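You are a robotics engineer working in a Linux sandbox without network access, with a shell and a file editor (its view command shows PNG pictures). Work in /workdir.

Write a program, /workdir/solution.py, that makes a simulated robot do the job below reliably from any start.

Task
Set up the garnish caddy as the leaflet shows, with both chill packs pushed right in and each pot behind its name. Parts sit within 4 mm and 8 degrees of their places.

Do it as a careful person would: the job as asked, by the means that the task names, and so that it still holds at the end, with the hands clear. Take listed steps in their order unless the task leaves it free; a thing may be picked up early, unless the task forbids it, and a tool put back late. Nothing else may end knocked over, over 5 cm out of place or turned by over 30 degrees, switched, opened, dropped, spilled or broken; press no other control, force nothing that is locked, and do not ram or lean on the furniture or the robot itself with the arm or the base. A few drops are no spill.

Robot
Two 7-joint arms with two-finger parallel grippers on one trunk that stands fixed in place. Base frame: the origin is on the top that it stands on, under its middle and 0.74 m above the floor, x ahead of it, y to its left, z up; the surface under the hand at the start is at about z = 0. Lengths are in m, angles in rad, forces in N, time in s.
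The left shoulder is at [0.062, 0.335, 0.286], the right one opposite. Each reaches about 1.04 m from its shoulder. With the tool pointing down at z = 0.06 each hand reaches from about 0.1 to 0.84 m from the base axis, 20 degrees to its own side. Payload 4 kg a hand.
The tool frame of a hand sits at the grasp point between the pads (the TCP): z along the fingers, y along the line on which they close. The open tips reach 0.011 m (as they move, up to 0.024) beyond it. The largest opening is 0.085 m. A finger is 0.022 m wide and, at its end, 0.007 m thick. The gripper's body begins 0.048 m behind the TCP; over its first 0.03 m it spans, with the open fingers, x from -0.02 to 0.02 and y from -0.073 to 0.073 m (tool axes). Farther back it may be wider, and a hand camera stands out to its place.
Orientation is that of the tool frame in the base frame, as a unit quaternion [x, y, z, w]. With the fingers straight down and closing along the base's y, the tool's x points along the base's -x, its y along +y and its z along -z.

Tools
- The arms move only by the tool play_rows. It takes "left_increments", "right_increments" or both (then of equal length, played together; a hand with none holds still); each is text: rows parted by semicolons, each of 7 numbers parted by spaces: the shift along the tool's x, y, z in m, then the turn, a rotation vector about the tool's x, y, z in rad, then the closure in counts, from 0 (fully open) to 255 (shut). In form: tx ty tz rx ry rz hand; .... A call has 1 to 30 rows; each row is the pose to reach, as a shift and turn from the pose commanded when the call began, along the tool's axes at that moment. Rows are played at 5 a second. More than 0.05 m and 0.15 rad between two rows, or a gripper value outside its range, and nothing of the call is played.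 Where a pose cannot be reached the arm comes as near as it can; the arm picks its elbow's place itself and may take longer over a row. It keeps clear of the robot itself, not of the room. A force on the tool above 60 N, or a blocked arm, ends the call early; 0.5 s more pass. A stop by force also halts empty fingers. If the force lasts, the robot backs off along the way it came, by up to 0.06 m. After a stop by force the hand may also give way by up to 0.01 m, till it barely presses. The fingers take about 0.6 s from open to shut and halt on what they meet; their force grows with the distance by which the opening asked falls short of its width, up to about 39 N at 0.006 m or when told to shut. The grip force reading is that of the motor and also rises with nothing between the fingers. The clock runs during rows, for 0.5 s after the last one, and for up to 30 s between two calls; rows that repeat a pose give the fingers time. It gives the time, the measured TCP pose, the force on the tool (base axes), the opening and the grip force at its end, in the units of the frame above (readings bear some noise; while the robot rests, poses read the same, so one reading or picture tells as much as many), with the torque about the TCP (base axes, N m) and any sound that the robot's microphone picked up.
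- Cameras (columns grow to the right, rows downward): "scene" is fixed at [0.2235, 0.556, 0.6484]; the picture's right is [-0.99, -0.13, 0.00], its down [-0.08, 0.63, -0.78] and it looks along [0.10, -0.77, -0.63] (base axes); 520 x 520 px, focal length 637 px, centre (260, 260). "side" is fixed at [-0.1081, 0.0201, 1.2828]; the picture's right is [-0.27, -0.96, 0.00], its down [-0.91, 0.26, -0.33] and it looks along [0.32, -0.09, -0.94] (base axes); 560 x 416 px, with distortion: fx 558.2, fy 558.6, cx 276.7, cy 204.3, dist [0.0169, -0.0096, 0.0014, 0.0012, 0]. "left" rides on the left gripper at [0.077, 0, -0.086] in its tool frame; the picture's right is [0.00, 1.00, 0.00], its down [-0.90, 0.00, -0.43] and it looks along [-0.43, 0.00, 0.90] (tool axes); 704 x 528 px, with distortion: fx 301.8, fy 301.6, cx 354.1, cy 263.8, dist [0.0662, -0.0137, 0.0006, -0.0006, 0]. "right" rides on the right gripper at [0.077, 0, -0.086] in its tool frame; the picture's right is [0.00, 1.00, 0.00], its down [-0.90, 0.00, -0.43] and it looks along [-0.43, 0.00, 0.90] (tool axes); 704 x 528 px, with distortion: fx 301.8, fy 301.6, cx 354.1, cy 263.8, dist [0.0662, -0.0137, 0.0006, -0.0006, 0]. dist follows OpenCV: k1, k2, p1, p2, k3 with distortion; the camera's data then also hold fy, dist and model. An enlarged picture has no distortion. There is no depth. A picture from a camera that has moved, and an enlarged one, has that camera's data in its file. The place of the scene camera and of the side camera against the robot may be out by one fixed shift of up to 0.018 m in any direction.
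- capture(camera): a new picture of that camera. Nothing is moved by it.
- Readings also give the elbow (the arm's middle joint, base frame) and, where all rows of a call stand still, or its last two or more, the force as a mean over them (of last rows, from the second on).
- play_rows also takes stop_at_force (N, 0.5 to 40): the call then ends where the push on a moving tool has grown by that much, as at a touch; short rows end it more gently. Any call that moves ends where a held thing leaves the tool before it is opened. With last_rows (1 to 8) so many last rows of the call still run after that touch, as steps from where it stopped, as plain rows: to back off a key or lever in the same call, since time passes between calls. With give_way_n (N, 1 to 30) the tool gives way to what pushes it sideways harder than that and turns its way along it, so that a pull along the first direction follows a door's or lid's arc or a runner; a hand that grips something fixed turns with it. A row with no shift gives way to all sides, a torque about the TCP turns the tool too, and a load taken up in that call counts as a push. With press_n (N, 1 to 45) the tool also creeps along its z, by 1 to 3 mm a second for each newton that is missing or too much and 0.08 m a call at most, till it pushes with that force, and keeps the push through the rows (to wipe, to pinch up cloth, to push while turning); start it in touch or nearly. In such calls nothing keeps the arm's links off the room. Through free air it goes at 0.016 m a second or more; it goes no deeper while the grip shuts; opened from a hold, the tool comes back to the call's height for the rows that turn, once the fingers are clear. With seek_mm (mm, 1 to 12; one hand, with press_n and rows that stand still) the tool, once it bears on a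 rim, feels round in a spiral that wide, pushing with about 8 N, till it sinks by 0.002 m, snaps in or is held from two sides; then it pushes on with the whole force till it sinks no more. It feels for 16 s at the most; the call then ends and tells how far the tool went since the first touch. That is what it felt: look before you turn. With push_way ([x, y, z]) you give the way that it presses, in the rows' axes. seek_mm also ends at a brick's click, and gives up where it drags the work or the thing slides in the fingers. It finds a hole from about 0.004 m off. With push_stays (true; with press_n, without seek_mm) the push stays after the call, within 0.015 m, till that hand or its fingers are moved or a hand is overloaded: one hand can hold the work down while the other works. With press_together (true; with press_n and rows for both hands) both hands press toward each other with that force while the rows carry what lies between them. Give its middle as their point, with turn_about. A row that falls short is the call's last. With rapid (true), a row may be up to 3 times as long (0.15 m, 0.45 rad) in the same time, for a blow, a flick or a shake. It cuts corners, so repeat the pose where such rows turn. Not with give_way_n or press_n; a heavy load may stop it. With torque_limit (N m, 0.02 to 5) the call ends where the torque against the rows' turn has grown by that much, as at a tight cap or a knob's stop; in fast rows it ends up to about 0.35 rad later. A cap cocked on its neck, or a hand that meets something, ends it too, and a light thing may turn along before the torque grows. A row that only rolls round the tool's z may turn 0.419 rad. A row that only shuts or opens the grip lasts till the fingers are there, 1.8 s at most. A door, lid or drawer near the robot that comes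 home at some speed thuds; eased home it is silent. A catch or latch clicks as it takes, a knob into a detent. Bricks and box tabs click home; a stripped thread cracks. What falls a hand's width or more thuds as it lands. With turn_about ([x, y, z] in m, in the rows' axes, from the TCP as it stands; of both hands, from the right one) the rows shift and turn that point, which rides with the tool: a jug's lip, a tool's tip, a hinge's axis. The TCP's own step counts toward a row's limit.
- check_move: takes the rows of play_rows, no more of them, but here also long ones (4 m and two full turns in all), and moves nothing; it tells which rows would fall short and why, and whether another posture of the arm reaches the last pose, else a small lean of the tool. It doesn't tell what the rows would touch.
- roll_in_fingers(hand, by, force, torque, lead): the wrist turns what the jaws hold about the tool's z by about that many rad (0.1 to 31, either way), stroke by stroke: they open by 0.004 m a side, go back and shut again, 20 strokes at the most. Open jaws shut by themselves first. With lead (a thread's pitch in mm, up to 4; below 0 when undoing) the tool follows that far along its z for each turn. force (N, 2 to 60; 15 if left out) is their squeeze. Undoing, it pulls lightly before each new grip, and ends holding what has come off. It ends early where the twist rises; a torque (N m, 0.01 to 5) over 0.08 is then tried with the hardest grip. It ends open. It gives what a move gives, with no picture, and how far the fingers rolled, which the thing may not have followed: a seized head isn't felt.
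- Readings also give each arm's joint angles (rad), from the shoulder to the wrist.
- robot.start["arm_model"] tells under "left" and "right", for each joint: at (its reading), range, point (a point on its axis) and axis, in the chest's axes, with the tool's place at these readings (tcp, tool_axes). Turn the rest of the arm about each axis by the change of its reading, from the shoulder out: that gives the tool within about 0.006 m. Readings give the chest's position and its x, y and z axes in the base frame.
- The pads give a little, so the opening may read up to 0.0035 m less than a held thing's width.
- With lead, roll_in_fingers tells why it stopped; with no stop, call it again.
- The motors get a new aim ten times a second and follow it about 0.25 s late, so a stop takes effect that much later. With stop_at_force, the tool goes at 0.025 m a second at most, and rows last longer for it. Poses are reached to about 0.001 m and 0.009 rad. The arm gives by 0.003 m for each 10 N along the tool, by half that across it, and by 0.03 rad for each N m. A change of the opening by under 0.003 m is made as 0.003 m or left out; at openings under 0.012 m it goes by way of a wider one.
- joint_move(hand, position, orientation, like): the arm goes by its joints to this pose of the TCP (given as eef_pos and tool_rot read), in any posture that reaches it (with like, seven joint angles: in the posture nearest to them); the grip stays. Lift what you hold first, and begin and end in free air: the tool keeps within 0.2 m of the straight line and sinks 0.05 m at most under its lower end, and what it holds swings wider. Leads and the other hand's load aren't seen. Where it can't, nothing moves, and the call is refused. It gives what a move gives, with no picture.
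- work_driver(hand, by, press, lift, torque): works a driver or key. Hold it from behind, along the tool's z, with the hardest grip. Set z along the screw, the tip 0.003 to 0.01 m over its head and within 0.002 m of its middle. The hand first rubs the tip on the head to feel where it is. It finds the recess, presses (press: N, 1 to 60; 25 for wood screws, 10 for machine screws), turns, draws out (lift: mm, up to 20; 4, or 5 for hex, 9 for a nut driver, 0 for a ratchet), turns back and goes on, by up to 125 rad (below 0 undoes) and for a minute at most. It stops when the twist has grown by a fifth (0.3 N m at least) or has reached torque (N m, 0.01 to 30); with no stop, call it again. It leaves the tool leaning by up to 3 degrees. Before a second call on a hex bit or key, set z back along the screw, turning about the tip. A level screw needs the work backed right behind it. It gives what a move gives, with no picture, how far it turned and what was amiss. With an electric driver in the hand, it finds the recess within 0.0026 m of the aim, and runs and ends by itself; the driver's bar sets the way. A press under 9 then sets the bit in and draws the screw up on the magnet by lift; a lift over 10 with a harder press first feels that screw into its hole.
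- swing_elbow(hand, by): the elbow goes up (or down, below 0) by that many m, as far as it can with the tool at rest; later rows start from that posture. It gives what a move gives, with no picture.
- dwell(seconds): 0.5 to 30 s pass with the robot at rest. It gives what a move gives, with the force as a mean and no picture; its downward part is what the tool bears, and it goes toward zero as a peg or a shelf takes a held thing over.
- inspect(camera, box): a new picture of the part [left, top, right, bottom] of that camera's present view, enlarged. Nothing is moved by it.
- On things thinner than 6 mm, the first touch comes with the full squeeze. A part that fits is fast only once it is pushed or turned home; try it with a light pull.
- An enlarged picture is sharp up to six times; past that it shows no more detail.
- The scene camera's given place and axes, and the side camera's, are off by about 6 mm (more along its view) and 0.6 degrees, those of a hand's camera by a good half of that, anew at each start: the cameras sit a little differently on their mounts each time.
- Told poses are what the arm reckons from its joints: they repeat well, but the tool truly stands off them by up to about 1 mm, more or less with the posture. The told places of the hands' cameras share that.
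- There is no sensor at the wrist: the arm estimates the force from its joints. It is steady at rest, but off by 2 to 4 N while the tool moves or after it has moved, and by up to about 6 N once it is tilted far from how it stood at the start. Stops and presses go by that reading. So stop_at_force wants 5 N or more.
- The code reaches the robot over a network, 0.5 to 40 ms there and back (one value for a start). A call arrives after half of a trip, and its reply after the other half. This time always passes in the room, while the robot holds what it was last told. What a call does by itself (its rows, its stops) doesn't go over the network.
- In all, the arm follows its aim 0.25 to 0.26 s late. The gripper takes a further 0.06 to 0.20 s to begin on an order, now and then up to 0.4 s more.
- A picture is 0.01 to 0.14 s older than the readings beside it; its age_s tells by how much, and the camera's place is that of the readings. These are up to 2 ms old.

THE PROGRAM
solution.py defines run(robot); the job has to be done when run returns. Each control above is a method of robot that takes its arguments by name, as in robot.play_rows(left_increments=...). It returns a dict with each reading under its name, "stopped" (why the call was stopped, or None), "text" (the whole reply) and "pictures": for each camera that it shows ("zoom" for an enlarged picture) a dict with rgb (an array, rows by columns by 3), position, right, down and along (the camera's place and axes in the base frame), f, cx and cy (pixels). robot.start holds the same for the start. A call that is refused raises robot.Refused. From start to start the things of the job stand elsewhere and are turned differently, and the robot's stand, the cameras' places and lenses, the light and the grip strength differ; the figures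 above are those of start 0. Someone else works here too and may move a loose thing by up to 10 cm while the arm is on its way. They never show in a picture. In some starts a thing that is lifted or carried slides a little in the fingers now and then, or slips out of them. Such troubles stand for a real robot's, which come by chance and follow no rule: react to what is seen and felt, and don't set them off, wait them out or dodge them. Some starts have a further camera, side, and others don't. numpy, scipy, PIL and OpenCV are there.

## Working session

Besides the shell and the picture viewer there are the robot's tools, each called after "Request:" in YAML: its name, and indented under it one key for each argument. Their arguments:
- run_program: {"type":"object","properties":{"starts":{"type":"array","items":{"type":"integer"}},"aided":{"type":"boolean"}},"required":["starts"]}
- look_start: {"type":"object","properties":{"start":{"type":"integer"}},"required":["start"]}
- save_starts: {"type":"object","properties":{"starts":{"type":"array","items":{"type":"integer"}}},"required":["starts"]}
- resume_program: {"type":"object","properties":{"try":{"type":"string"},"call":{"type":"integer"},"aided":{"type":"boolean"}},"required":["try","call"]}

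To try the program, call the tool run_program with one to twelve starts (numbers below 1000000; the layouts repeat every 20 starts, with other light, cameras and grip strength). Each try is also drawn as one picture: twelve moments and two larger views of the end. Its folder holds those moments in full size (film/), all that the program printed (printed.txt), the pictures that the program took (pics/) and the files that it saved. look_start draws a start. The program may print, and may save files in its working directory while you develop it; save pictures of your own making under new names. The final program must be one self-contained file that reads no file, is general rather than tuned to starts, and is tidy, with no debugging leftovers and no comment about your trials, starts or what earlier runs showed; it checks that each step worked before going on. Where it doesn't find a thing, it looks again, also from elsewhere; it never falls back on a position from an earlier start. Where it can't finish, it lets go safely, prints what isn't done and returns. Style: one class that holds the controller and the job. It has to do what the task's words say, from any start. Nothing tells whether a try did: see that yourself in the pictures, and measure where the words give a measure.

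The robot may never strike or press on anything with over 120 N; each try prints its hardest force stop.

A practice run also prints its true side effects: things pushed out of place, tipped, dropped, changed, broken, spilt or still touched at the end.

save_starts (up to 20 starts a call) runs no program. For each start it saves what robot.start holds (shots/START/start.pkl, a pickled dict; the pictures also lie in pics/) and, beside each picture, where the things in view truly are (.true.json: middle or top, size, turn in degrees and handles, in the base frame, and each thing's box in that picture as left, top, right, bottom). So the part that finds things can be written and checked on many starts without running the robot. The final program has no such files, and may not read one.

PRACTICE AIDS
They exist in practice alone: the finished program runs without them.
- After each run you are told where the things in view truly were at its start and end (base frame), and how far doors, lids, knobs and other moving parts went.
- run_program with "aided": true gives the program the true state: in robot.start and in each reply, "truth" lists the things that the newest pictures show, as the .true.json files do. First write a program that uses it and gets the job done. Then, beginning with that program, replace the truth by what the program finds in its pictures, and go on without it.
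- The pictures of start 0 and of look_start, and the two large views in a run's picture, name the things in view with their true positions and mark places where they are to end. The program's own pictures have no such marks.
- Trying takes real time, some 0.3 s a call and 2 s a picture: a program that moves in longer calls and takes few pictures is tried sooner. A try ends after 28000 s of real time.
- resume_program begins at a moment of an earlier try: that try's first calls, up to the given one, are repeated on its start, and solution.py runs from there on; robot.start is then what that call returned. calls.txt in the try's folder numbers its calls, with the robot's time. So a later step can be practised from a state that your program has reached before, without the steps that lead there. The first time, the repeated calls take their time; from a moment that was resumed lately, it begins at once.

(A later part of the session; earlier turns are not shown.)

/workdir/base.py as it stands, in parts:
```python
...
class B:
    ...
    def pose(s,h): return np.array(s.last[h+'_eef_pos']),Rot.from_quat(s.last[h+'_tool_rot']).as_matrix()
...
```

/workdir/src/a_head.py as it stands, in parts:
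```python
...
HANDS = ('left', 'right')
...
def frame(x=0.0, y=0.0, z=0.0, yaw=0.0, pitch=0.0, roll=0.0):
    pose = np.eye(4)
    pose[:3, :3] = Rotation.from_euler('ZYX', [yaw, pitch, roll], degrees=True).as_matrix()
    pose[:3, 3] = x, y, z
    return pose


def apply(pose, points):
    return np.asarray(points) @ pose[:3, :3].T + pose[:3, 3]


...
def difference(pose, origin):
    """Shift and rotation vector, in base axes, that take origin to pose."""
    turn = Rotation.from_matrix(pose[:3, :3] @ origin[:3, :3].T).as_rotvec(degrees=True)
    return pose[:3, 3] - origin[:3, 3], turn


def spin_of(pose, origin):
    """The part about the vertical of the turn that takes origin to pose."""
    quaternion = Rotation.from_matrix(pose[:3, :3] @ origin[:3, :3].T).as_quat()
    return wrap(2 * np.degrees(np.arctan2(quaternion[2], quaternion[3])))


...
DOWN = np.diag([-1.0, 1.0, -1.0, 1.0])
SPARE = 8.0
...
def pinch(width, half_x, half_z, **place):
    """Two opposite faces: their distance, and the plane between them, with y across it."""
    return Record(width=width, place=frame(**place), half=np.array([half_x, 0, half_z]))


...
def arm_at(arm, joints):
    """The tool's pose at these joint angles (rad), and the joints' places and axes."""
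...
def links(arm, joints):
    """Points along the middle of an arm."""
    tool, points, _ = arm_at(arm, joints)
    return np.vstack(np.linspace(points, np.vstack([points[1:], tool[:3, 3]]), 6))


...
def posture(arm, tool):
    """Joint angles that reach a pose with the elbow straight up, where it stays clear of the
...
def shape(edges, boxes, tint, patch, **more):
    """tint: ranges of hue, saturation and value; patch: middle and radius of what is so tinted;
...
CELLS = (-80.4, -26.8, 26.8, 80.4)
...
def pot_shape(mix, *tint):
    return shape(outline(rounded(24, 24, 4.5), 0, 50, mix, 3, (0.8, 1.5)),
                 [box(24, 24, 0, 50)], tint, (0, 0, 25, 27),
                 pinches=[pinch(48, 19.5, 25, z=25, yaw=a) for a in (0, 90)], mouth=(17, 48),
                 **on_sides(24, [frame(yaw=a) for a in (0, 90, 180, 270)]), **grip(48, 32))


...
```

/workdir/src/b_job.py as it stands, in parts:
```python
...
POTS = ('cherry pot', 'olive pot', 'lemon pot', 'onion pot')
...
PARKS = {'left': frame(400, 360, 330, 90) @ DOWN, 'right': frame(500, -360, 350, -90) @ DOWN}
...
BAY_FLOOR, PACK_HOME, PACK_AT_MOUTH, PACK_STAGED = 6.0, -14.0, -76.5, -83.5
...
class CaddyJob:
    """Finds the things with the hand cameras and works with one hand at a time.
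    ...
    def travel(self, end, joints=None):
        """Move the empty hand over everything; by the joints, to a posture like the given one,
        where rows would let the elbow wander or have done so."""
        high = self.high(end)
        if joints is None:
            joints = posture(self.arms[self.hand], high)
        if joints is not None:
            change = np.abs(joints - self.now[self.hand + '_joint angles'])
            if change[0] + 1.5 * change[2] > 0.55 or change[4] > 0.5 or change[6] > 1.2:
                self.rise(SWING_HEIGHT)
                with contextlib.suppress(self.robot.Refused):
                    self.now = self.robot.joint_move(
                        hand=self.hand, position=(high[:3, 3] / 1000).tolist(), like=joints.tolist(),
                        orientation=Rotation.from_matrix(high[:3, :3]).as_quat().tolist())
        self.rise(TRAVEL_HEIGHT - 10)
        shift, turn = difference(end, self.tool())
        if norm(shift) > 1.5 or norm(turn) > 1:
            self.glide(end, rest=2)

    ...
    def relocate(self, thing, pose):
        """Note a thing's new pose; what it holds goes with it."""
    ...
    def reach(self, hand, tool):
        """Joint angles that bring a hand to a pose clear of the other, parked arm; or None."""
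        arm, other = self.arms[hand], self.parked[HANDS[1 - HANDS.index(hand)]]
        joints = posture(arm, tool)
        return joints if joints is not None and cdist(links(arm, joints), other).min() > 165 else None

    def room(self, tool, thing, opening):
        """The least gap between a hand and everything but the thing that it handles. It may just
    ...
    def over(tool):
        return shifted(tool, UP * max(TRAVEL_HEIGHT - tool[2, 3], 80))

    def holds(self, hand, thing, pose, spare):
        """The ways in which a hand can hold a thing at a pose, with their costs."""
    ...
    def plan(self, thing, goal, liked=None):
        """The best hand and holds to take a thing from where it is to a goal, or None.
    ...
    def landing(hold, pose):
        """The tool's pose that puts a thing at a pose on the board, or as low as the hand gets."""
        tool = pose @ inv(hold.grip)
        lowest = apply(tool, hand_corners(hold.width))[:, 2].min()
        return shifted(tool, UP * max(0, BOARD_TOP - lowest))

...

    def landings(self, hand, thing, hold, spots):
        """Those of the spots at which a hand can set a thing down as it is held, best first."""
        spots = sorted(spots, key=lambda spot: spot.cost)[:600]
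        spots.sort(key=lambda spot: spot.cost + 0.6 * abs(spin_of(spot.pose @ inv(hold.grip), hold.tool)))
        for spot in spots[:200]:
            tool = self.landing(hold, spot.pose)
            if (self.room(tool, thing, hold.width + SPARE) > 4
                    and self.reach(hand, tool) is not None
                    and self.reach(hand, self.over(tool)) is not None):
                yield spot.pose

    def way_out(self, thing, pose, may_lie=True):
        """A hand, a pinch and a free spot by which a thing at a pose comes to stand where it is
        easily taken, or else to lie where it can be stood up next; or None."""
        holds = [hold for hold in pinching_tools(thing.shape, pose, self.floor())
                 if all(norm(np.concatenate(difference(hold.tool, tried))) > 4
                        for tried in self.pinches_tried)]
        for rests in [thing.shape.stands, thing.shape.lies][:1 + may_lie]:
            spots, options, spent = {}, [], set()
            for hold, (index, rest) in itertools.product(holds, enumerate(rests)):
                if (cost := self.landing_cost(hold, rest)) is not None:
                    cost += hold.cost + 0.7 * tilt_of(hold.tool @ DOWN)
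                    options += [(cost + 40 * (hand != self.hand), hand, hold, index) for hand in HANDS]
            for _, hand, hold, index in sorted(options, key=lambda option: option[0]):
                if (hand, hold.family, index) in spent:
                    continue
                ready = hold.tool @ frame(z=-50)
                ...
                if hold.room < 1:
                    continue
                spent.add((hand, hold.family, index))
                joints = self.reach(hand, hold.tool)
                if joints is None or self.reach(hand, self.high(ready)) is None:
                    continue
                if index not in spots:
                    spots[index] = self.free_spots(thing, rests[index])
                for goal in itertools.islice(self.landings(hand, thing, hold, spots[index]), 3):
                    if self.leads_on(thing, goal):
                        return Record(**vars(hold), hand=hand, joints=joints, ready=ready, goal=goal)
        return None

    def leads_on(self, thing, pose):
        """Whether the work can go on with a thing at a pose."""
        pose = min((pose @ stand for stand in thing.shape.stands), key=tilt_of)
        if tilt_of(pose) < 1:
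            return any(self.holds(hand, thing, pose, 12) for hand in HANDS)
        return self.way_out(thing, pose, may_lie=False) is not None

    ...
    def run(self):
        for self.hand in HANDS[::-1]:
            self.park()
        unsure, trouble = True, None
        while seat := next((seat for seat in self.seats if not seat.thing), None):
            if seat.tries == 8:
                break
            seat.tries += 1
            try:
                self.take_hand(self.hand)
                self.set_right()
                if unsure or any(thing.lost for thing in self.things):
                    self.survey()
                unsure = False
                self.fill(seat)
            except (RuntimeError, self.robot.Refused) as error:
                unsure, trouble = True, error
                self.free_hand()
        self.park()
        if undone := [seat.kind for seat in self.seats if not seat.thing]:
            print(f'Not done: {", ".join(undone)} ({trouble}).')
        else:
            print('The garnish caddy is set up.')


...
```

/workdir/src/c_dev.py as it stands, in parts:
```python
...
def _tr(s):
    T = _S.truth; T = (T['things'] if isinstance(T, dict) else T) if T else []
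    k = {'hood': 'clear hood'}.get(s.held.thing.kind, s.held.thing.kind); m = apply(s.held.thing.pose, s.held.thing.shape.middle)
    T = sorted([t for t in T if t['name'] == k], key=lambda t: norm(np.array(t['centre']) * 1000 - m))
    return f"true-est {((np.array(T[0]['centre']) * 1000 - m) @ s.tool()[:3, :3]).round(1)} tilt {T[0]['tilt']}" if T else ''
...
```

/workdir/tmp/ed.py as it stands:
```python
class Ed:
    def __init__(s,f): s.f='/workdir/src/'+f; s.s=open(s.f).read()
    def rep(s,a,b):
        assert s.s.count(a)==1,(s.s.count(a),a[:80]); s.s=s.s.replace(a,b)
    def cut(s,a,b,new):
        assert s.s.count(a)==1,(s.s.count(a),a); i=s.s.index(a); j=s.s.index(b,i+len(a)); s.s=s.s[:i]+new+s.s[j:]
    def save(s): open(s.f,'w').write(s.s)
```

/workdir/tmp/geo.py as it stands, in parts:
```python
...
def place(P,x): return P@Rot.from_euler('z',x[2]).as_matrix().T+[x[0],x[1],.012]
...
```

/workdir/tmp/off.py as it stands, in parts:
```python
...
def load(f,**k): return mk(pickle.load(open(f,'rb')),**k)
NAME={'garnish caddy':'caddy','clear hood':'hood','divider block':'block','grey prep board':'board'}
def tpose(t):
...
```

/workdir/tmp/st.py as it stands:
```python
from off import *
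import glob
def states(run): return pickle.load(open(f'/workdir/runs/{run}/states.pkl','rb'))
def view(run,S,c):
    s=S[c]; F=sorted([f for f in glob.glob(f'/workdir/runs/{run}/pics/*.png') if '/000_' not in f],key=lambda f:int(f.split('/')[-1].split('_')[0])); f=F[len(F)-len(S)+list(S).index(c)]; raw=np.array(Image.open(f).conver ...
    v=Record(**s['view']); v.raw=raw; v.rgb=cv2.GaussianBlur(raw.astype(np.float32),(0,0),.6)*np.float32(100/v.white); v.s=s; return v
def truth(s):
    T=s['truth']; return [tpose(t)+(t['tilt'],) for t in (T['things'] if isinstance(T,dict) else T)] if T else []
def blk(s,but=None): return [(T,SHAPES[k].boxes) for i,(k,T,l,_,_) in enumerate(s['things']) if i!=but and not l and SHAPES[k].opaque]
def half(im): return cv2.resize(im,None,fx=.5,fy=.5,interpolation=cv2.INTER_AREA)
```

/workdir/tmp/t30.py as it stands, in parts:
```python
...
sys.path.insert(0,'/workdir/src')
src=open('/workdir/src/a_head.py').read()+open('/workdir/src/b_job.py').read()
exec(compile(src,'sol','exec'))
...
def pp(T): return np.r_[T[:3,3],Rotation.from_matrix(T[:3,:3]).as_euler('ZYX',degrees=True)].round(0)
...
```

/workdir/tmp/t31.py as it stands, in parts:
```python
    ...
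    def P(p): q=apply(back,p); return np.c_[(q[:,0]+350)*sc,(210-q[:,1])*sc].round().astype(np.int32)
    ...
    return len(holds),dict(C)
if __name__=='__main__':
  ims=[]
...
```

```bash
cd /workdir/tmp && cat > e38.py <<'EOF'
from ed import Ed
e=Ed('a_head.py')
e.rep("""                 pinches=[pinch(48, 19.5, 25, z=25, yaw=a) for a in (0, 90)], mouth=(17, 48),
""","""                 pinches=[pinch(48, 19.5, 25, z=25), pinch(48, 19.5, 25, z=25, yaw=90),
                          pinch(50, 22, 22, z=25, roll=90)], mouth=(17, 48),
""")
e.save()
e=Ed('b_job.py')
e.cut("    def landings(self","    def way_out(",'''    def landings(self, hand, thing, hold, spots):
        """Unlike spots at which a hand can set a thing down as it is held, best first."""
        spots, given = sorted(spots, key=lambda spot: spot.cost)[:600], []
        spots.sort(key=lambda spot: spot.cost
                   + 0.6 * abs(spin_of(spot.pose @ inv(hold.grip), hold.tool)))
        for spot in spots[:250]:
            tool = self.landing(hold, spot.pose)
            if (not any(is_near(spot.pose, pose, 50, 20) for pose in given)
                    and self.room(tool, thing, hold.width + SPARE) > 4
                    and self.reach(hand, tool) is not None
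                    and self.reach(hand, self.over(tool)) is not None):
                given.append(spot.pose)
                yield spot.pose

''')
e.rep("""                 if all(norm(np.concatenate(difference(hold.tool, tried))) > 4
                        for tried in self.pinches_tried)]
""","""                 if not any(is_near(hold.tool, tried, 4, 4) for tried in self.pinches_tried)]
""")
e.rep("spots, options, spent = {}, [], set()","spots, options, spent, dead_ends = {}, [], set(), []")
e.rep("""                for goal in itertools.islice(self.landings(hand, thing, hold, spots[index]), 3):
                    if self.leads_on(thing, goal):
                        return Record(**vars(hold), hand=hand, joints=joints, ready=ready, goal=goal)
""","""                for goal in itertools.islice(self.landings(hand, thing, hold, spots[index]), 8):
                    if any(is_near(goal, pose, 30, 20) for pose in dead_ends):
                        continue
                    if self.leads_on(thing, goal):
                        return Record(**vars(hold), hand=hand, joints=joints, ready=ready,
                                      goal=goal)
                    dead_ends.append(goal)
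""")
e.save()
e=Ed('a_head.py')
e.rep("def spin_of(pose, origin):",'''def is_near(pose, other, distance, angle):
    shift, turn = difference(pose, other)
    return norm(shift) < distance and norm(turn) < angle


def spin_of(pose, origin):''')
e.save()
EOF
python3 e38.py; (timeout 560 python3 t30.py divider > o1.txt &  timeout 560 python3 t30.py 'p' > o2.txt; wait); cat o1.txt o2.txt | cut -c1-190
```

```text
17:60 divider [-167.   10.    2.  -86.  -53.    2.] tilt 53 askew -> ('left', 58, 'lean 38', 'land lean 15', 'goal tilt 0', 'room 2.8', 'cost 47') t 0.7
17:92 divider [-221.   88.    5.  -90.    0.   -0.] tilt 0 upright holds [2, 2]
17:124 divider [-172.  112.    3.   89.  -87.   87.] tilt 90 askew -> ('left', 58, 'lean 30', 'land lean 60', 'goal tilt 180', 'room 1.4', 'cost 133') t 0.7
18:140 divider [ 26.  -4.  42. -90. -59.  59.] tilt 75 askew -> ('right', 44, 'lean 31', 'land lean 0', 'goal tilt 90', 'room 1.7', 'cost 81') t 3.1
18:168 divider [-210.   86.   20.  -85.    0.    0.] tilt 0 upright holds [2, 2]
18:196 divider [-222.  124.    5.  -90.    0.    0.] tilt 0 upright holds [2, 2]
20:60 divider [ 25.  -1.  43. -90. -59.  76.] tilt 83 askew -> ('left', 44, 'lean 17', 'land lean 15', 'goal tilt 90', 'room 2.9', 'cost 53') t 5.9
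20:92 divider [-220.   90.    5.  -90.    0.    0.] tilt 0 upright holds [2, 2]
20:124 divider [-167.  144.   16.    3.  -59.   78.] tilt 84 askew -> ('left', 44, 'lean 31', 'land lean 0', 'goal tilt 90', 'room 1.6', 'cost 53') t 1.5
23:60 divider [-142.   39.   -0. -115.    0.   -0.] tilt 0 upright holds [2, 1]
14:60 divider [-138.   79.   12.  -28.  -68.   87.] tilt 89 askew -> None t 1.1
15:134 divider [-220.   54.    5.  -90.    0.   -0.] tilt 0 upright holds [2, 2]
15:166 divider [-158.   59.   13.    3.  -61.  -57.] tilt 75 askew -> ('right', 44, 'lean 29', 'land lean 0', 'goal tilt 90', 'room 2.5', 'cost 81') t 1.9
23:92 divider [-215.   90.   20.   88.   -0.    0.] tilt 0 upright holds [2, 2]
23:124 divider [-222.  126.    5.  -90.    0.   -0.] tilt 0 upright holds [2, 2]
14:258 onion pot [80. -8. 47. 90. 30.  1.] tilt 30 askew -> ('right', 48, 'lean 1', 'land lean 30', 'goal tilt 0', 'room 2.6', 'cost 47') t 2.8
16:138 cherry pot [-207.  -68.   24. -134.   89.   67.] tilt 90 askew -> ('left', 50, 'lean 16', 'land lean 15', 'goal tilt 90', 'room 4.5', 'cost 34') t 4.6
17:180 olive pot [-30.  -0.  64.  89. -43.  91.] tilt 91 askew -> ('left', 50, 'lean 2', 'land lean 45', 'goal tilt 90', 'room 5.2', 'cost 30') t 5.3
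19:170 olive pot [-122.  -88.   -0.  165.    0.   -0.] tilt 0 upright holds [4, 3]
4:199 lemon pot [-79. -92.  24.  87.   1.  90.] tilt 90 askew -> ('left', 50, 'lean 16', 'land lean 15', 'goal tilt 90', 'room 12.3', 'cost 30') t 101.0
14:287 pick cup [145.  91.   0.  92.   0.  -0.] tilt 0 upright holds [21, 21]
15:230 pick cup [ 83. -13.  38.  89.  46.  -7.] tilt 47 askew -> ('right', 29.3, 'lean 16', 'land lean 45', 'goal tilt 0', 'room 1.1', 'cost 47') t 4.0
16:283 pick cup [304. 128.   4.  90. -12.  91.] tilt 91 askew -> ('right', 29.3, 'lean 3', 'land lean 0', 'goal tilt 90', 'room 32.7', 'cost 43') t 4.9
17:275 pick cup [132. -60.   0.  95.  -0.  -0.] tilt 0 upright holds [15, 0]
18:228 pick cup [ 67. -48.  -0.  88.   0.   0.] tilt 0 upright holds [0, 0]
19:280 pick cup [252. 124.   0.  94.   0.   0.] tilt 0 upright holds [0, 21]
22:288 pick cup [  85. -110.   -0.  107.   -0.    0.] tilt 0 upright holds [21, 0]
23:269 pick cup [131. 134.  15. 153. -80. -74.] tilt 87 askew -> ('right', 29.3, 'lean 37', 'land lean 15', 'goal tilt 90', 'room 2.9', 'cost 85') t 7.6
4:267 pick cup [ 40. -97.   0.  89.  -0.   0.] tilt 0 upright holds [21, 0]
15:56 chill pack [237. -97.   0.  -3.   0.   0.] tilt 0 upright holds [0, 0]
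15:104 chill pack [239.  28.   0.   4.   0.   0.] tilt 0 upright holds [0, 0]
18:58 chill pack [148. -95.  -0.  -2.   0.   0.] tilt 0 upright holds [1, 0]
16:251 onion pot [-60.   0.  63. 114.  31. -49.] tilt 56 askew -> ('right', 48, 'lean 32', 'land lean 45', 'goal tilt 0', 'room 3.5', 'cost 41') t 3.5
22:138 cherry pot [-201.  -29.   24.  -99.   -1.   90.] tilt 90 askew -> ('left', 48, 'lean 45', 'land lean 45', 'goal tilt 0', 'room 12.5', 'cost 31') t 2.7
```

```bash
cd /workdir/tmp && cat t14.py | head -40; cat > t34.py <<'EOF'
from t31 import *
import json
NAME={'garnish caddy':'caddy','clear hood':'hood','divider block':'block','grey prep board':'board'}
def layout(n):
    start=pickle.load(open(f'/workdir/shots/{n}/start.pkl','rb')); j=CaddyJob(types.SimpleNamespace(start=start)); T={}
    for f in glob.glob(f'/workdir/shots/{n}/pics/*.true.json'):
        d=json.load(open(f)); 
        for t in (d['things'] if isinstance(d,dict) else d): T[(t['name'],tuple(t['centre']))]=t
    for t in T.values():
        k=NAME.get(t['name'],t['name']); c=np.array(t['centre'])*1000; P=frame(c[0],c[1],c[2]-t['size'][2]*500,t['yaw'])
        if k=='board': j.board=frame(c[0],c[1],12,t['yaw']); continue
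        if k=='caddy': P=P@frame(-22.6)
        for o in j.things:
            if o.kind==k and o.lost and k!='divider': j.relocate(o,P); break
    return j
if __name__=='__main__':
  for n in range(20):
    j=layout(n); out=[]
    if any(t.lost for t in j.things): print(n,'missing',[t.kind for t in j.things if t.lost])
    for t in j.things[6:8]:
        if t.lost: continue
        tool=t.pose@t.shape.grip; d=[]
        for h in HANDS:
            q=posture(j.arms[h],tool); d.append(None if q is None else round(cdist(links(j.arms[h],q),j.parked[HANDS[1-HANDS.index(h)]]).min()))
        out.append((pp(t.pose)[[0,1,3]],d,[len(j.holds(h,t,t.pose,12)) for h in HANDS]))
    print(n,out)
EOF
python3 t34.py
```

```text
from st import *
for r,cs in (('013_start1',(77,168)),('013_start8',(228,344)),('013_start5',(38,256)),('013_start7',(155,243)),('013_start12',(301,))):
    S=states(r)
    for c in cs:
        vs=[view(r,S,c-1),view(r,S,c)]; i,g,_=S[c]['held']; k=S[c]['things'][i][0]; T=vs[0].tool; sh=in_hand(SHAPES[k]); t=time.time()
        f=slid_pose(vs,sh,T@g,blk(S[c],i)); m=apply(f.pose,sh.middle)
        tr=min([np.array(x['centre'])*1000 for x in S[c]['truth']['things'] if x['name']==k] if isinstance(S[c]['truth'],dict) else [np.array(x['centre'])*1000 for x in S[c]['truth'] if x['name']==k],key=lambda x:norm(x-m))
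        print(r,c,k,pp(inv(T@g)@f.pose),round(f.support,2),'err',((tr-m)@T[:3,:3]).round(1),round(time.time()-t,1))
0 [(array([ 275., -332.,  -94.]), [149, None], [0, 0]), (array([ 393., -334.,  -86.]), [None, None], [0, 0])]
1 [(array([ 275., -282.,  -94.]), [166, None], [0, 0]), (array([ 393., -284.,  -86.]), [160, None], [0, 0])]
2 [(array([ 225., -282.,  -94.]), [123, None], [0, 0]), (array([ 344., -330.,    5.]), [None, None], [0, 0])]
3 [(array([ 268., -286.,  -22.]), [164, None], [0, 0]), (array([ 393., -284.,  -86.]), [160, None], [0, 0])]
4 [(array([ 225., -332.,  -94.]), [106, None], [0, 0]), (array([ 343., -334.,  -86.]), [193, None], [0, 0])]
5 [(array([ 275., -282.,  -94.]), [166, None], [0, 0]), (array([ 418., -314.,  151.]), [None, 645], [0, 1])]
6 [(array([ 275., -282.,  -94.]), [166, None], [0, 0]), (array([ 393., -284.,  -86.]), [160, None], [0, 0])]
7 [(array([ 275., -282.,  -94.]), [166, None], [0, 0]), (array([ 393., -284.,  -86.]), [160, None], [0, 0])]
8 [(array([ 275., -282.,  -94.]), [166, None], [0, 0]), (array([ 393., -284.,  -86.]), [160, None], [0, 0])]
9 [(array([ 275., -282.,  -94.]), [166, None], [0, 0]), (array([ 393., -284.,  -86.]), [160, None], [0, 0])]
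10 [(array([ 275., -282.,  -94.]), [166, None], [0, 0]), (array([ 393., -284.,  -86.]), [160, None], [0, 0])]
11 [(array([ 275., -282.,  -94.]), [167, None], [0, 0]), (array([ 412., -303.,   97.]), [None, None], [0, 0])]
12 [(array([ 275., -282.,  -94.]), [166, None], [0, 0]), (array([ 393., -284.,  -86.]), [160, None], [0, 0])]
13 [(array([ 275., -282.,  -94.]), [166, None], [0, 0]), (array([ 401., -316.,   -4.]), [None, None], [0, 0])]
14 [(array([ 275., -282.,  -94.]), [166, None], [0, 0]), (array([ 407., -306., -118.]), [143, None], [0, 0])]
15 [(array([ 275., -282.,  -94.]), [166, None], [0, 0]), (array([ 393., -284.,  -86.]), [160, None], [0, 0])]
16 [(array([ 275., -282.,  -94.]), [166, None], [0, 0]), (array([ 393., -284.,  -86.]), [160, None], [0, 0])]
17 [(array([ 275., -282.,  -94.]), [166, None], [0, 0]), (array([ 393., -284.,  -86.]), [160, None], [0, 0])]
18 [(array([ 275., -282.,  -94.]), [166, None], [0, 0]), (array([ 393., -284.,  -86.]), [160, None], [0, 0])]
19 [(array([ 275., -282.,  -94.]), [166, None], [0, 0]), (array([ 403., -319., -100.]), [140, None], [0, 0])]
```

```bash
cd /workdir && grep -h "< pick.*grip \[ *3[0-9]" runs/013_start*/log.txt | awk '{print $5}' | sort | uniq -c; grep -n "PARKS =" src_v13/*.py; grep -n -A22 "def holds" src_v13/b_job.py; grep -n -B1 -A14 "def reach\|def clear_of\|165" src_v13/b_job.py | head -80; head -30 runs/013_start10/log.txt | cut -c1-180
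```

```text
     58 left
     11 right
src_v13/b_job.py:5:PARKS = {'left': frame(400, 360, 330, 90) @ DOWN, 'right': frame(500, -360, 350, -90) @ DOWN}
380:    def holds(self, hand, thing, pose, spare):
381-        """The ways in which a hand can hold a thing at a pose, with their costs."""
382-        arm, shape, ways = self.arms[hand], thing.shape, []
383-        points = hand_skin(shape.width + spare)
384-        for turn in shape.turns:
385-            tool = pose @ turn @ shape.grip
386-            joints = posture(arm, tool)
387-            if joints is None or posture(arm, self.over(tool)) is None:
388-                continue
389-            if (room := self.room(hand, tool, thing, points)) > 1:
390-                cost = (15 * max(0, 8 - room) + 100 * max(0, abs(joints[6]) - 2.4)
391-                        + 150 * max(0, 0.45 - joints[1]) + max(0, arm.side * tool[1, 3] - 200))
392-                ways.append(Record(tool=tool, turn=turn, roll=joints[6], cost=cost))
393-        return ways
394-
395-    def plan(self, thing, goal, liked=None):
396-        """The best hand and holds to take a thing from where it is to a goal, or None.
397-        liked is the side on which the camera should be at the goal."""
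398-        plans = []
399-        for hand in HANDS:
400-            picks = self.holds(hand, thing, thing.pose, 12)
401-            places = self.holds(hand, thing, goal, 8) if picks else []
402-            roll = self.now[hand + '_joint angles'][6]
9-BAY_FLOOR, PACK_HOME, PACK_AT_MOUTH, PACK_STAGED = 6.0, -14.0, -76.5, -83.5
10:TRAVEL_HEIGHT, SWING_HEIGHT = 165.0, 205.0
11-TOUCH = 7.0
12-NUDGES = [(0, 0), (0, 0.6), (0, -0.6), (0, 1.2), (0, -1.2), (0.8, 0), (-0.8, 0), (1.6, 0), (-1.6, 0)]
13-
14-
15-class CaddyJob:
16-    """Finds the things with the hand cameras and works with one hand at a time.
17-
18-    Whatever goes wrong in a step raises RuntimeError; the step is then begun again from a new
19-    look at the board."""
20-
21-    def __init__(self, robot):
22-        self.robot, self.now = robot, robot.start
23-        self.arms = {hand: arm_from(robot.start, hand) for hand in HANDS}
24-        self.closure = dict.fromkeys(HANDS, 0)
[2 7s] > calibrate left
[4 10s]  find_board [359.18 -51.88  12.   -90.11   0.     0.  ] [363.94 -44.5   10.2  -90.03   0.07  -0.05]
[20 40s]  mount [ 0.9  -2.39 -2.87 -0.07 -0.16  0.02] caddy [360.02 -44.67  12.   -90.04   0.     0.  ] misfit [0.17 0.11 0.47 0.15 0.24]
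[20 40s] > survey left
[23 56s] > fill left chill pack
[23 56s]  > pick left chill pack
[32 75s]   !!  pick RuntimeError('the chill pack is not between the fingers')
[32 75s] > free_hand left
[34 79s] > survey left
[37 91s]    upd chill pack [ 461.93 -232.71   11.98  -90.8 ] was [ 393.04 -283.7    11.75  -86.09]
[37 91s] > fill left chill pack
[37 91s]  > pick left chill pack
[49 113s]  < pick left grip [  34.68   -0.34   25.85   89.61   -0.23 -179.89] sup 0.90/1.00 true-est [ 0.9 -0.2 -0.5] tilt 0 w 23.9
[49 113s]  > put_down left
[53 118s]   check_grip chill pack  [0.93, 0.93] true-est [ 0.4  0.3 -0.5] tilt 0
[58 127s]  > pick left chill pack
[68 138s]  < pick left grip [  34.24   -0.31   26.23   89.67   -0.   -180.  ] sup 0.88/1.00 true-est [ 1.  -0.1 -0.5] tilt 0 w 23.9
[72 140s]  check_grip chill pack  [0.88, 0.88] true-est [ 0.4  0.5 -0.9] tilt 0
[72 140s]  check_caddy [360.25 -45.15  12.12 -90.1 ] sup 0.97/0.17
[82 156s]  sits_in chill pack True [ 0.83  0.18 -0.34  0.   -0.01  0.22] sup 1.00/0.20
[82 156s] > fill left chill pack
[82 156s]  > pick left chill pack
[93 170s]  < pick left grip [ 34.69   0.04  25.66  90.21   0.   179.89] sup 0.90/1.00 true-est [ 0.1  0.5 -0.5] tilt 0 w 23.9
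[93 170s]  > put_down left
[97 175s]   check_grip chill pack  [0.91, 0.91] true-est [ 0.  -0.2 -0.5] tilt 0
[102 185s]  > pick left chill pack
[112 196s]  < pick left grip [  34.77   -0.17   26.42   89.88    0.23 -180.  ] sup 0.90/1.00 true-est [ 0.8  0.6 -0.7] tilt 0 w 23.9
[116 198s]  check_grip chill pack  [0.9, 0.9] true-est [ 1.   0.4 -0.8] tilt 0
[116 198s]  check_caddy [359.95 -44.58  12.07 -89.98] sup 0.90/0.16
[126 214s]  sits_in chill pack True [ 0.04  0.18 -0.35  0.14 -0.01  0.22] sup 1.00/0.20
```

```bash
cd /workdir && grep -n -A22 "def room" src_v13/b_job.py; grep -n -A22 "^def posture" src_v13/a_head.py; grep -h -i "meet" runs/*/log.txt | cut -c1-220 | head; cat > tmp/t35.py <<'EOF'
from t34 import *
j=layout(10)
for t in j.things[6:8]:
    tool=t.pose@t.shape.grip
    for T in (tool,j.over(tool)):
        q=posture(j.arms['left'],T); L=links(j.arms['left'],q); D=cdist(L,j.parked['right']); a,b=np.unravel_index(D.argmin(),D.shape)
        print(pp(T),q,round(D.min()),L[a],j.parked['right'][b], 'room',j.room(T,t,36))
print(arm_at(j.arms['right'],posture(j.arms['right'],PARKS['right']))[1])
# actual distances in run 013
for st in (1,2,3,5,6,7,8,9,10,11,12,13):
    Q=pickle.load(open(f'/workdir/runs/013_start{st}/q.pkl','rb')); j=layout(st); last={}; ds=[]
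    for c,h,q,el,p in Q:
        last[h]=links(j.arms[h],np.array(q))
        if len(last)==2: ds.append((round(cdist(last['left'],last['right']).min()),c,h,np.round(p,3).tolist()))
    print(st,sorted(ds)[:2])
EOF
cd tmp; python3 t35.py
```

```text
363:    def room(self, hand, tool, thing, points):
364-        """The least gap between a hand at a pose and everything but the thing that it handles."""
365-        points = apply(tool, points)
366-        parked = PARKS[HANDS[1 - HANDS.index(hand)]]
367-        gaps = [gap_to(points, self.board @ LEAFLET[0], LEAFLET[1]).min() - 10,
368-                gap_to(points, parked, np.array([box(110, 110, -400, 30)], float)).min(),
369-                10 * (points[:, 2].min() - BOARD_TOP)]
370-        for other in self.obstacles(thing):
371-            close = norm(points - apply(other.pose, other.shape.middle), axis=1)
372-            if (close := close < other.shape.radius + 15).any():
373-                gaps.append(gap_to(points[close], other.pose, other.shape.boxes).min())
374-        return min(gaps)
375-
376-    @staticmethod
377-    def over(tool):
378-        return shifted(tool, UP * max(TRAVEL_HEIGHT - tool[2, 3], 80))
379-
380-    def holds(self, hand, thing, pose, spare):
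381-        """The ways in which a hand can hold a thing at a pose, with their costs."""
382-        arm, shape, ways = self.arms[hand], thing.shape, []
383-        points = hand_skin(shape.width + spare)
384-        for turn in shape.turns:
385-            tool = pose @ turn @ shape.grip
185:def posture(arm, tool):
186-    """Joint angles (rad) that reach a pose with the elbow straight up, where it stays clear of
187-    the room; None if there are none with a margin."""
188-    if not 252 < norm(wrist_from_shoulder(arm, tool)) < 722:
189-        return None
190-    way = heading(arm, tool)
191-    roll = wrap(180 + arm.side * (yaw_of(tool @ DOWN) - way))
192-    joints = np.radians([arm.side * way, 17, 0, 97, 0, 63, roll])
193-    free = [0, 1, 3, 4, 5, 6]
194-    for _ in range(30):
195-        pose, points, axes = arm_at(arm, joints)
196-        shift, turn = difference(tool, pose)
197-        error = np.r_[shift / 1000, np.radians(turn)]
198-        if np.abs(error).max() < 1e-3:
199-            joints[6] = np.radians(wrap(np.degrees(joints[6])))
200-            inside = (joints > arm.limits[:, 0] + 0.03) & (joints < arm.limits[:, 1] - 0.03)
201-            return joints if inside.all() and abs(joints[6]) < 2.75 else None
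202-        slopes = np.c_[np.cross(axes, pose[:3, 3] - points) / 1000, axes][free].T
203-        change = slopes.T @ np.linalg.solve(slopes @ slopes.T + 1e-5 * np.eye(6), error)
204-        joints[free] += change * min(1, 0.4 / np.abs(change).max())
205-    return None
206-
207-
[292 477s]      CALL  ['left hand out of reach, approached as far as the arm can: row 7 (row 7: the arm would meet the other arm; short by 0.019 m and 0.0 rad)'] F [0.2, 0.6, 0.5] at [0.4659, -0.2314, 0.1373]
[293 479s]      CALL  ['left hand out of reach, approached as far as the arm can: row 1 (row 1: the arm would meet the other arm; short by 0.018 m and 0.0 rad)'] F [-0.4, 0.9, 1.1] at [0.4666, -0.2322, 0.1372]
[294 480s]      CALL  ['left hand out of reach, approached as far as the arm can: row 1 (row 1: the arm would meet the other arm; short by 0.018 m and 0.0 rad)'] F [-0.4, 1.0, 1.2] at [0.4666, -0.2322, 0.1377]
[298 489s]    CALL  ['left hand out of reach, approached as far as the arm can: row 6 (row 6: the arm would meet the other arm; short by 0.026 m and 0.0 rad)'] F [-1.1, -1.3, 1.2] at [0.4671, -0.2325, 0.1386]
[300 492s]    CALL  ['left hand out of reach, approached as far as the arm can: row 1 (row 1: the arm would meet the other arm; short by 0.008 m and 0.0 rad)'] F [-1.2, -1.3, 0.8] at [0.4671, -0.2325, 0.1388]
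[302 493s]    CALL  ['left hand out of reach, approached as far as the arm can: row 1 (row 1: the arm would meet the other arm; short by 0.005 m and 0.0 rad)'] F [-1.7, -1.2, 1.1] at [0.467, -0.2319, 0.1394]
[304 498s]    CALL  ['left hand out of reach, approached as far as the arm can: row 1 (row 1: the arm would meet the other arm; short by 0.008 m and 0.0 rad)'] F [-1.6, -1.2, 1.1] at [0.4671, -0.2319, 0.1393]
[306 500s]    CALL  ['left hand out of reach, approached as far as the arm can: row 1 (row 1: the arm would meet the other arm; short by 0.008 m and 0.0 rad)'] F [-1.5, -1.1, 1.1] at [0.4671, -0.2319, 0.1393]
[308 503s]    CALL  ['left hand out of reach, approached as far as the arm can: row 1 (row 1: the arm would meet the other arm; short by 0.008 m and 0.0 rad)'] F [-1.6, -1.3, 1.0] at [0.4671, -0.2319, 0.1392]
[310 504s]    CALL  ['left hand out of reach, approached as far as the arm can: row 1 (row 1: the arm would meet the other arm; short by 0.008 m and 0.0 rad)'] F [-1.5, -1.2, 1.1] at [0.4671, -0.2319, 0.1392]
[ 240. -280.   38.   -4.    0.  180.] [ 1.28  1.03  0.    1.05  0.    1.06 -1.21] 166 [ 234.78 -261.11  358.01] [  97.68 -342.05  405.88] room 34.800672955284746
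[ 240. -280.  165.   -4.    0.  180.] [ 1.28  0.9   0.    0.91  0.    1.34 -1.21] 134 [ 240.19 -279.29  474.47] [ 135.75 -346.02  526.15] room 106.22417143719474
[ 358. -286.   38.    4.    0.  180.] [ 1.12  1.17  0.    0.73  0.    1.24 -1.19] 160 [ 358.16 -286.21  347.17] [ 499.9  -359.97  349.65] room 24.67035623237886
[ 358. -286.  165.    4.    0.  180.] [ 1.12  1.08  0.    0.53  0.    1.53 -1.19] 160 [ 358.02 -286.09  407.42] [ 499.91 -359.93  406.49] room 99.34121827510592
[[  60.13 -330.18  157.3 ]
 [  59.8  -335.53  285.6 ]
 [ 122.92 -346.39  486.06]
 [ 187.04 -344.54  686.52]
 [ 394.62 -352.87  668.38]
 [ 499.89 -360.07  659.15]
 [ 499.93 -359.87  491.75]]
1 [(132, 110, 'left', [0.237, -0.28, 0.165]), (146, 121, 'left', [0.24, -0.28, 0.118])]
2 [(95, 46, 'left', [0.19, -0.28, 0.165]), (104, 57, 'left', [0.19, -0.28, 0.118])]
3 [(119, 73, 'left', [0.253, -0.32, 0.205]), (131, 74, 'left', [0.252, -0.32, 0.165])]
5 [(125, 45, 'left', [0.24, -0.28, 0.205]), (136, 46, 'left', [0.241, -0.28, 0.165])]
6 [(126, 61, 'left', [0.417, -0.262, 0.037]), (126, 65, 'left', [0.416, -0.263, 0.037])]
7 [(134, 118, 'left', [0.239, -0.28, 0.164]), (149, 129, 'left', [0.24, -0.28, 0.105])]
8 [(113, 362, 'left', [0.341, -0.255, 0.204]), (120, 361, 'left', [0.341, -0.257, 0.165])]
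9 [(158, 48, 'left', [0.359, -0.287, 0.037]), (158, 53, 'left', [0.359, -0.287, 0.038])]
10 [(133, 83, 'left', [0.239, -0.279, 0.165]), (145, 43, 'left', [0.426, -0.232, 0.037])]
11 [(124, 52, 'left', [0.24, -0.279, 0.205]), (126, 45, 'left', [0.24, -0.28, 0.205])]
12 [(134, 69, 'left', [0.24, -0.28, 0.164]), (146, 80, 'left', [0.239, -0.279, 0.105])]
13 [(123, 24, 'left', [0.238, -0.28, 0.204]), (134, 25, 'left', [0.239, -0.279, 0.166])]
```

```bash
cd /workdir && ls runs | tr '\n' ' '; for d in runs/*_start4 runs/*_start0; do [ -f $d/log.txt ] && { echo == $d; grep -E "pick (left|right) (chill|grip)|CALL|!!|END" $d/log.txt | head -12 | cut -c1-200; }; done
```

```text
002_start0 003_start4 004_start0 005_start0 006_start0 007_start0 008_start0 009_start1 009_start12 009_start18 009_start21 009_start26 009_start6 009_start8 009_start9 010_start1 011_start0 012_start0 012_start2 013_start1 013_start10 013_start11 013_start12 013_start13 013_start2 013_start3 013_start5 013_start6 013_start7 013_start8 013_start9 014_start14 014_start15 014_start16 014_start17 014_start18 014_start19 014_start20 014_start22 014_start23 014_start4 == runs/014_start4
[39 84s]  < pick left grip [ -0.59  -0.01  47.67  89.99   0.08 179.76] sup 1.00/0.78 true-est [ 0.6 -1.   0. ] tilt 0 w 2.8
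[65 118s]  < pick left grip [   0.5    -0.01   47.79   90.     -0.   -179.84] sup 1.00/0.78 true-est [ 0.7 -0.6  0.1] tilt 0 w 2.8
[91 155s]  < pick left grip [   0.17   -0.05   47.11   89.99    0.   -180.  ] sup 1.00/0.78 true-est [ 0.6 -0.9 -0. ] tilt 0 w 2.8
[110 188s]  !!  pick RuntimeError('the fingers met something over the cherry pot')
[110 188s] !! skip the fingers met something over the cherry pot
[126 209s] < pick left grip [  -0.37   -0.11   53.57 -179.82    0.41  179.98] sup 0.93/1.00 true-est [ 1.2 -0.4 -0.1] tilt 0 w 48.0
[178 321s] < pick right grip [  -0.64    0.18   52.8  -179.85    0.02 -179.66] sup 0.99/1.00 true-est [ 1.2 -0.  -0.1] tilt 0 w 48.0
[212 394s] < pick right grip [ -0.47   0.02  52.5    0.03  -0.24 179.9 ] sup 0.95/0.89 true-est [ 0.4 -0.2  0.1] tilt 0 w 48.0
[246 461s] < pick right grip [   0.07   -0.06   45.36  -75.     -0.   -180.  ] sup 0.72/1.00 true-est [ 0.2  1.1 -0.2] tilt 0 w 29.6
[280 526s] < pick right grip [ -0.61  -0.46  65.86 -89.59   0.23 180.  ] sup 0.86/0.83 true-est [0.5 0.2 0.5] tilt 0 w 22.0
[298 566s] END real 848
== runs/007_start0
== runs/008_start0
== runs/011_start0
[35 66s]   < pick left grip [   0.21    0.19   52.62  -33.28   -0.   -180.  ] seen [   0.02    0.17   51.67  -33.3    -1.12 -179.29] sup 0.68/1.00 w 29.9
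[44 76s]  > pick left chill pack
[65 115s]   !!  pick RuntimeError('the chill pack is not between the fingers')
[82 154s]  > pick right chill pack
[93 170s]  < pick right grip [  35.02    0.78   26.83   89.91    0.01 -179.66] seen [  34.99    0.78   26.95   89.92   -0.   -179.52] sup 0.97/0.94 w 23.9
[102 185s]  > pick right chill pack
[113 197s]  < pick right grip [  34.57    0.42   27.06   89.53   -0.11 -179.88] seen [  34.56    0.42   27.2    89.54   -0.16 -179.62] sup 0.96/0.94 w 23.9
[153 266s]   < pick right grip [  -0.25   -0.15   54.2    -0.1     0.1  -179.67] seen [  -0.27   -0.15   54.41   -0.11    0.42 -179.68] sup 0.69/1.00 w 48.1
[162 277s]  > pick right chill pack
[176 300s]  < pick left grip [  33.62    0.13   26.59   89.48   -0.12 -180.  ] seen [  33.61    0.12   26.66   89.47   -0.06 -179.92] sup 0.91/0.92 w 23.9
[185 315s]  > pick left chill pack
[196 327s]  < pick left grip [ 34.22   0.2   26.56  89.6   -0.23 179.89] seen [  34.24    0.19   26.7    89.6    -0.21 -179.82] sup 0.92/0.93 w 23.9
== runs/012_start0
[40 79s]   < pick left grip [   0.09   -0.14   51.65  -45.     -0.14 -179.78] seen [   0.27   -0.11   50.52  -45.01   -1.05 -178.93] 0.72 true-est [-0.5  0.1  0.1] tilt 0 w 29.9
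[49 89s]  > pick left chill pack
[75 134s]  < pick right grip [ 33.58  -0.18  26.13  89.85  -0.23 179.9 ] seen [  33.6    -0.19   26.31   89.82   -0.22 -179.19] 0.89 true-est [ 0.1  0.2 -0.7] tilt 0 w 23.9
[84 148s]  > pick right chill pack
[95 161s]  < pick right grip [ 34.88  -0.    25.91  90.09  -0.23 179.89] seen [  34.91   -0.     26.11   90.09   -0.2  -179.08] 0.90 true-est [ 0.3 -0.1 -0.5] tilt 0 w 23.9
[120 192s]   < pick right grip [   0.14   -0.25   53.63    0.01    0.21 -179.71] seen [   0.12   -0.23   53.72    0.02    0.32 -179.74] 0.68 true-est [ 0.7 -0.2 -0.2] tilt 0 w 48.1
[129 203s]  > pick right chill pack
[141 223s]  < pick left grip [ 34.34  -0.19  25.45  89.97  -0.11 179.89] seen [  34.46   -0.2    25.48   89.95   -0.05 -179.51] 0.88 true-est [-0.  -0.3 -0.2] tilt 0 w 23.9
[150 238s]  > pick left chill pack
[161 250s]  < pick left grip [ 34.18  -0.02  25.31  90.12   0.23 179.89] seen [  34.31   -0.03   25.34   90.14    0.26 -179.37] 0.86 true-est [-0.4 -0.6 -0.2] tilt 0 w 23.9
[186 283s]  < pick left grip [  0.22  -0.09  48.13 -90.02  -0.   179.67] seen [  1.    -0.11  47.62 -90.02  -0.   179.07] 0.94 true-est [ 0.3 -0.7 -0.1] tilt 0 w 2.9
[210 315s]  < pick left grip [ -0.53  -0.19  47.53 -90.01   0.16 180.  ] seen [  0.53  -0.18  46.91 -90.01   0.16 179.21] 0.94 true-est [ 0.1 -0.5 -0.1] tilt 0 w 2.9
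```

View /workdir/start0/pics/000_scene.png

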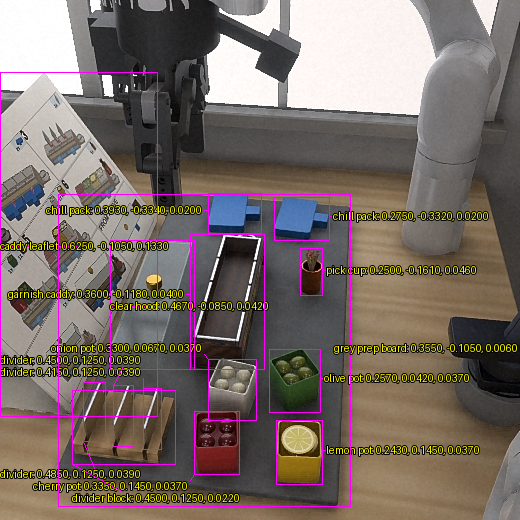

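View /workdir/start0/pics/000_side.png

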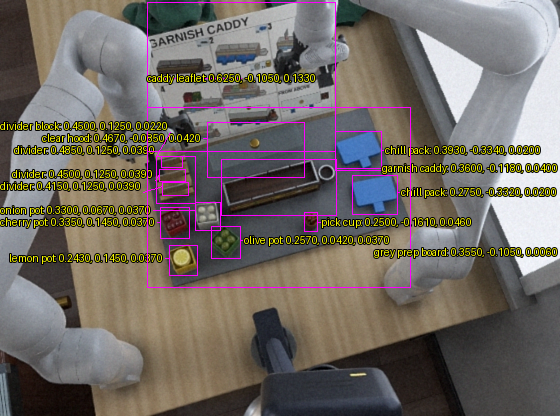

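```bash
cd /workdir/tmp && cat > e39.py <<'EOF'
from ed import Ed
e=Ed('a_head.py')
e.rep('''    """Points along the middle of an arm."""
    tool, points, _ = arm_at(arm, joints)
    return np.vstack(np.linspace(points, np.vstack([points[1:], tool[:3, 3]]), 6))
''','''    """Points along the middle of an arm, and in its camera and knuckles."""
    tool, points, _ = arm_at(arm, joints)
    return np.vstack([*np.linspace(points, np.vstack([points[1:], tool[:3, 3]]), 6),
                      apply(tool, [[65, 0, -100], [0, 30, -55], [0, -30, -55]])])
''')
e.save()
e=Ed('b_job.py')
e.rep("""PARKS = {'left': frame(400, 360, 330, 90) @ DOWN, 'right': frame(500, -360, 350, -90) @ DOWN}
""","""PARKS = {'left': frame(400, 360, 330, 90) @ DOWN, 'right': frame(630, -345, 550, 180, 60) @ DOWN}
""")
e.rep("""        return joints if joints is not None and cdist(links(arm, joints), other).min() > 165 else None
""","""        clear = joints is not None and cdist(links(arm, joints), other).min() > 108
        return joints if clear else None
""")
e.rep("if change[0] + 1.5 * change[2] > 0.55 or change[4] > 0.5 or change[6] > 1.2:","if change[0] + 1.5 * change[2] > 0.55 or (change[4:] > [0.5, 0.7, 1.2]).any():")
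e.save()
EOF
python3 e39.py; cat >> t34.py <<'EOF'
  print(posture(j.arms['right'],PARKS['right']),arm_at(j.arms['right'],posture(j.arms['right'],PARKS['right']))[1])
  for n in range(20):
    j=layout(n); out=[]
    for seat,x in zip(j.seats[5:9],CELLS): seat.place=frame(x,0,28)
    for t in j.things[2:]:
        if t.lost: out.append('?'); continue
        r=''
        for s in j.seats:
            if s.kind==t.kind or s.kind in POTS and t.kind in POTS:
                p=j.plan(t,j.caddy.pose@(s.place if t.kind!='chill pack' else frame(s.place[0,3],PACK_STAGED,0))); r+=p.hand[0] if p else '-'
        out.append(r)
    print(n,*out)
EOF
python3 t34.py
```

```text
0 [(array([ 275., -332.,  -94.]), [179, None], [1, 0]), (array([ 393., -334.,  -86.]), [None, None], [0, 0])]
1 [(array([ 275., -282.,  -94.]), [187, None], [1, 0]), (array([ 393., -284.,  -86.]), [293, None], [1, 0])]
2 [(array([ 225., -282.,  -94.]), [140, None], [1, 0]), (array([ 344., -330.,    5.]), [None, None], [0, 0])]
3 [(array([ 268., -286.,  -22.]), [180, None], [1, 0]), (array([ 393., -284.,  -86.]), [293, None], [1, 0])]
4 [(array([ 225., -332.,  -94.]), [130, None], [1, 0]), (array([ 343., -334.,  -86.]), [236, None], [0, 0])]
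5 [(array([ 275., -282.,  -94.]), [187, None], [1, 0]), (array([ 418., -314.,  151.]), [None, 583], [0, 1])]
6 [(array([ 275., -282.,  -94.]), [187, None], [1, 0]), (array([ 393., -284.,  -86.]), [293, None], [1, 0])]
7 [(array([ 275., -282.,  -94.]), [187, None], [1, 0]), (array([ 393., -284.,  -86.]), [293, None], [1, 0])]
8 [(array([ 275., -282.,  -94.]), [187, None], [1, 0]), (array([ 393., -284.,  -86.]), [293, None], [1, 0])]
9 [(array([ 275., -282.,  -94.]), [187, None], [1, 0]), (array([ 393., -284.,  -86.]), [293, None], [1, 0])]
10 [(array([ 275., -282.,  -94.]), [187, None], [1, 0]), (array([ 393., -284.,  -86.]), [293, None], [1, 0])]
11 [(array([ 275., -282.,  -94.]), [187, None], [1, 0]), (array([ 412., -303.,   97.]), [None, None], [0, 0])]
12 [(array([ 275., -282.,  -94.]), [187, None], [1, 0]), (array([ 393., -284.,  -86.]), [293, None], [1, 0])]
13 [(array([ 275., -282.,  -94.]), [187, None], [1, 0]), (array([ 401., -316.,   -4.]), [None, None], [0, 0])]
14 [(array([ 275., -282.,  -94.]), [187, None], [1, 0]), (array([ 407., -306., -118.]), [306, None], [0, 0])]
15 [(array([ 275., -282.,  -94.]), [187, None], [1, 0]), (array([ 393., -284.,  -86.]), [294, None], [1, 0])]
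16 [(array([ 275., -282.,  -94.]), [187, None], [1, 0]), (array([ 393., -284.,  -86.]), [293, None], [1, 0])]
17 [(array([ 275., -282.,  -94.]), [187, None], [1, 0]), (array([ 393., -284.,  -86.]), [293, None], [1, 0])]
18 [(array([ 275., -282.,  -94.]), [187, None], [1, 0]), (array([ 393., -284.,  -86.]), [293, None], [1, 0])]
19 [(array([ 275., -282.,  -94.]), [187, None], [1, 0]), (array([ 403., -319., -100.]), [292, None], [0, 0])]
[-0.05 -0.03  0.    1.61 -0.09  0.52  0.11] [[  60.23 -330.08  157.6 ]
 [  59.93 -335.48  285.9 ]
 [  53.4  -341.5   496.21]
 [  47.65 -334.85  706.47]
 [ 256.17 -339.7   705.34]
 [ 361.92 -345.26  704.68]
 [ 507.   -345.07  620.95]]
0 llll llll rrrr llll -l -- l l lll lll lll
1 rrrr rrrr rrrr llll -l -l l l lll lll lll
2 rrrr rrrr rrrr rrrr -- -- l l lll lll lll
3 rrrr rrrr rrrr llll ll ll r l lll lll lll
4 rrrr rrrr rrrr llll -- -- l l lll lll lll
5 rrrr rrrr rrrr llll ll -r l l lll lll lll
6 rrrr rrrr rrrr llll ll ll l l lll lll lll
7 rrrr rrrr rrrr llll ll ll l l lll lll lll
8 rrrr rrrr rrrr llll -l -l l l lll lll lll
9 rrrr rrrr rrrr llll ll ll l l lll lll lll
10 rrrr rrrr rrrr llll ll ll l l lll lll lll
11 rrrr rrrr rrrr llll -l -- l l lll lll lll
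12 rrrr rrrr rrrr llll ll ll l l lll lll lll
13 llll rrrr rrrr llll -l -- l l lll lll lll
14 llll llll rrrr llll ll -- l l lll lll lll
15 rrrr rrrr rrrr llll ll ll l l lll lll lll
16 rrrr rrrr rrrr llll ll ll r l lll lll lll
17 rrrr rrrr rrrr llll ll ll l l lll lll lll
18 rrrr rrrr rrrr llll ll ll l l lll lll lll
19 rrrr rrrr rrrr llll ll -- r l lll lll lll
```

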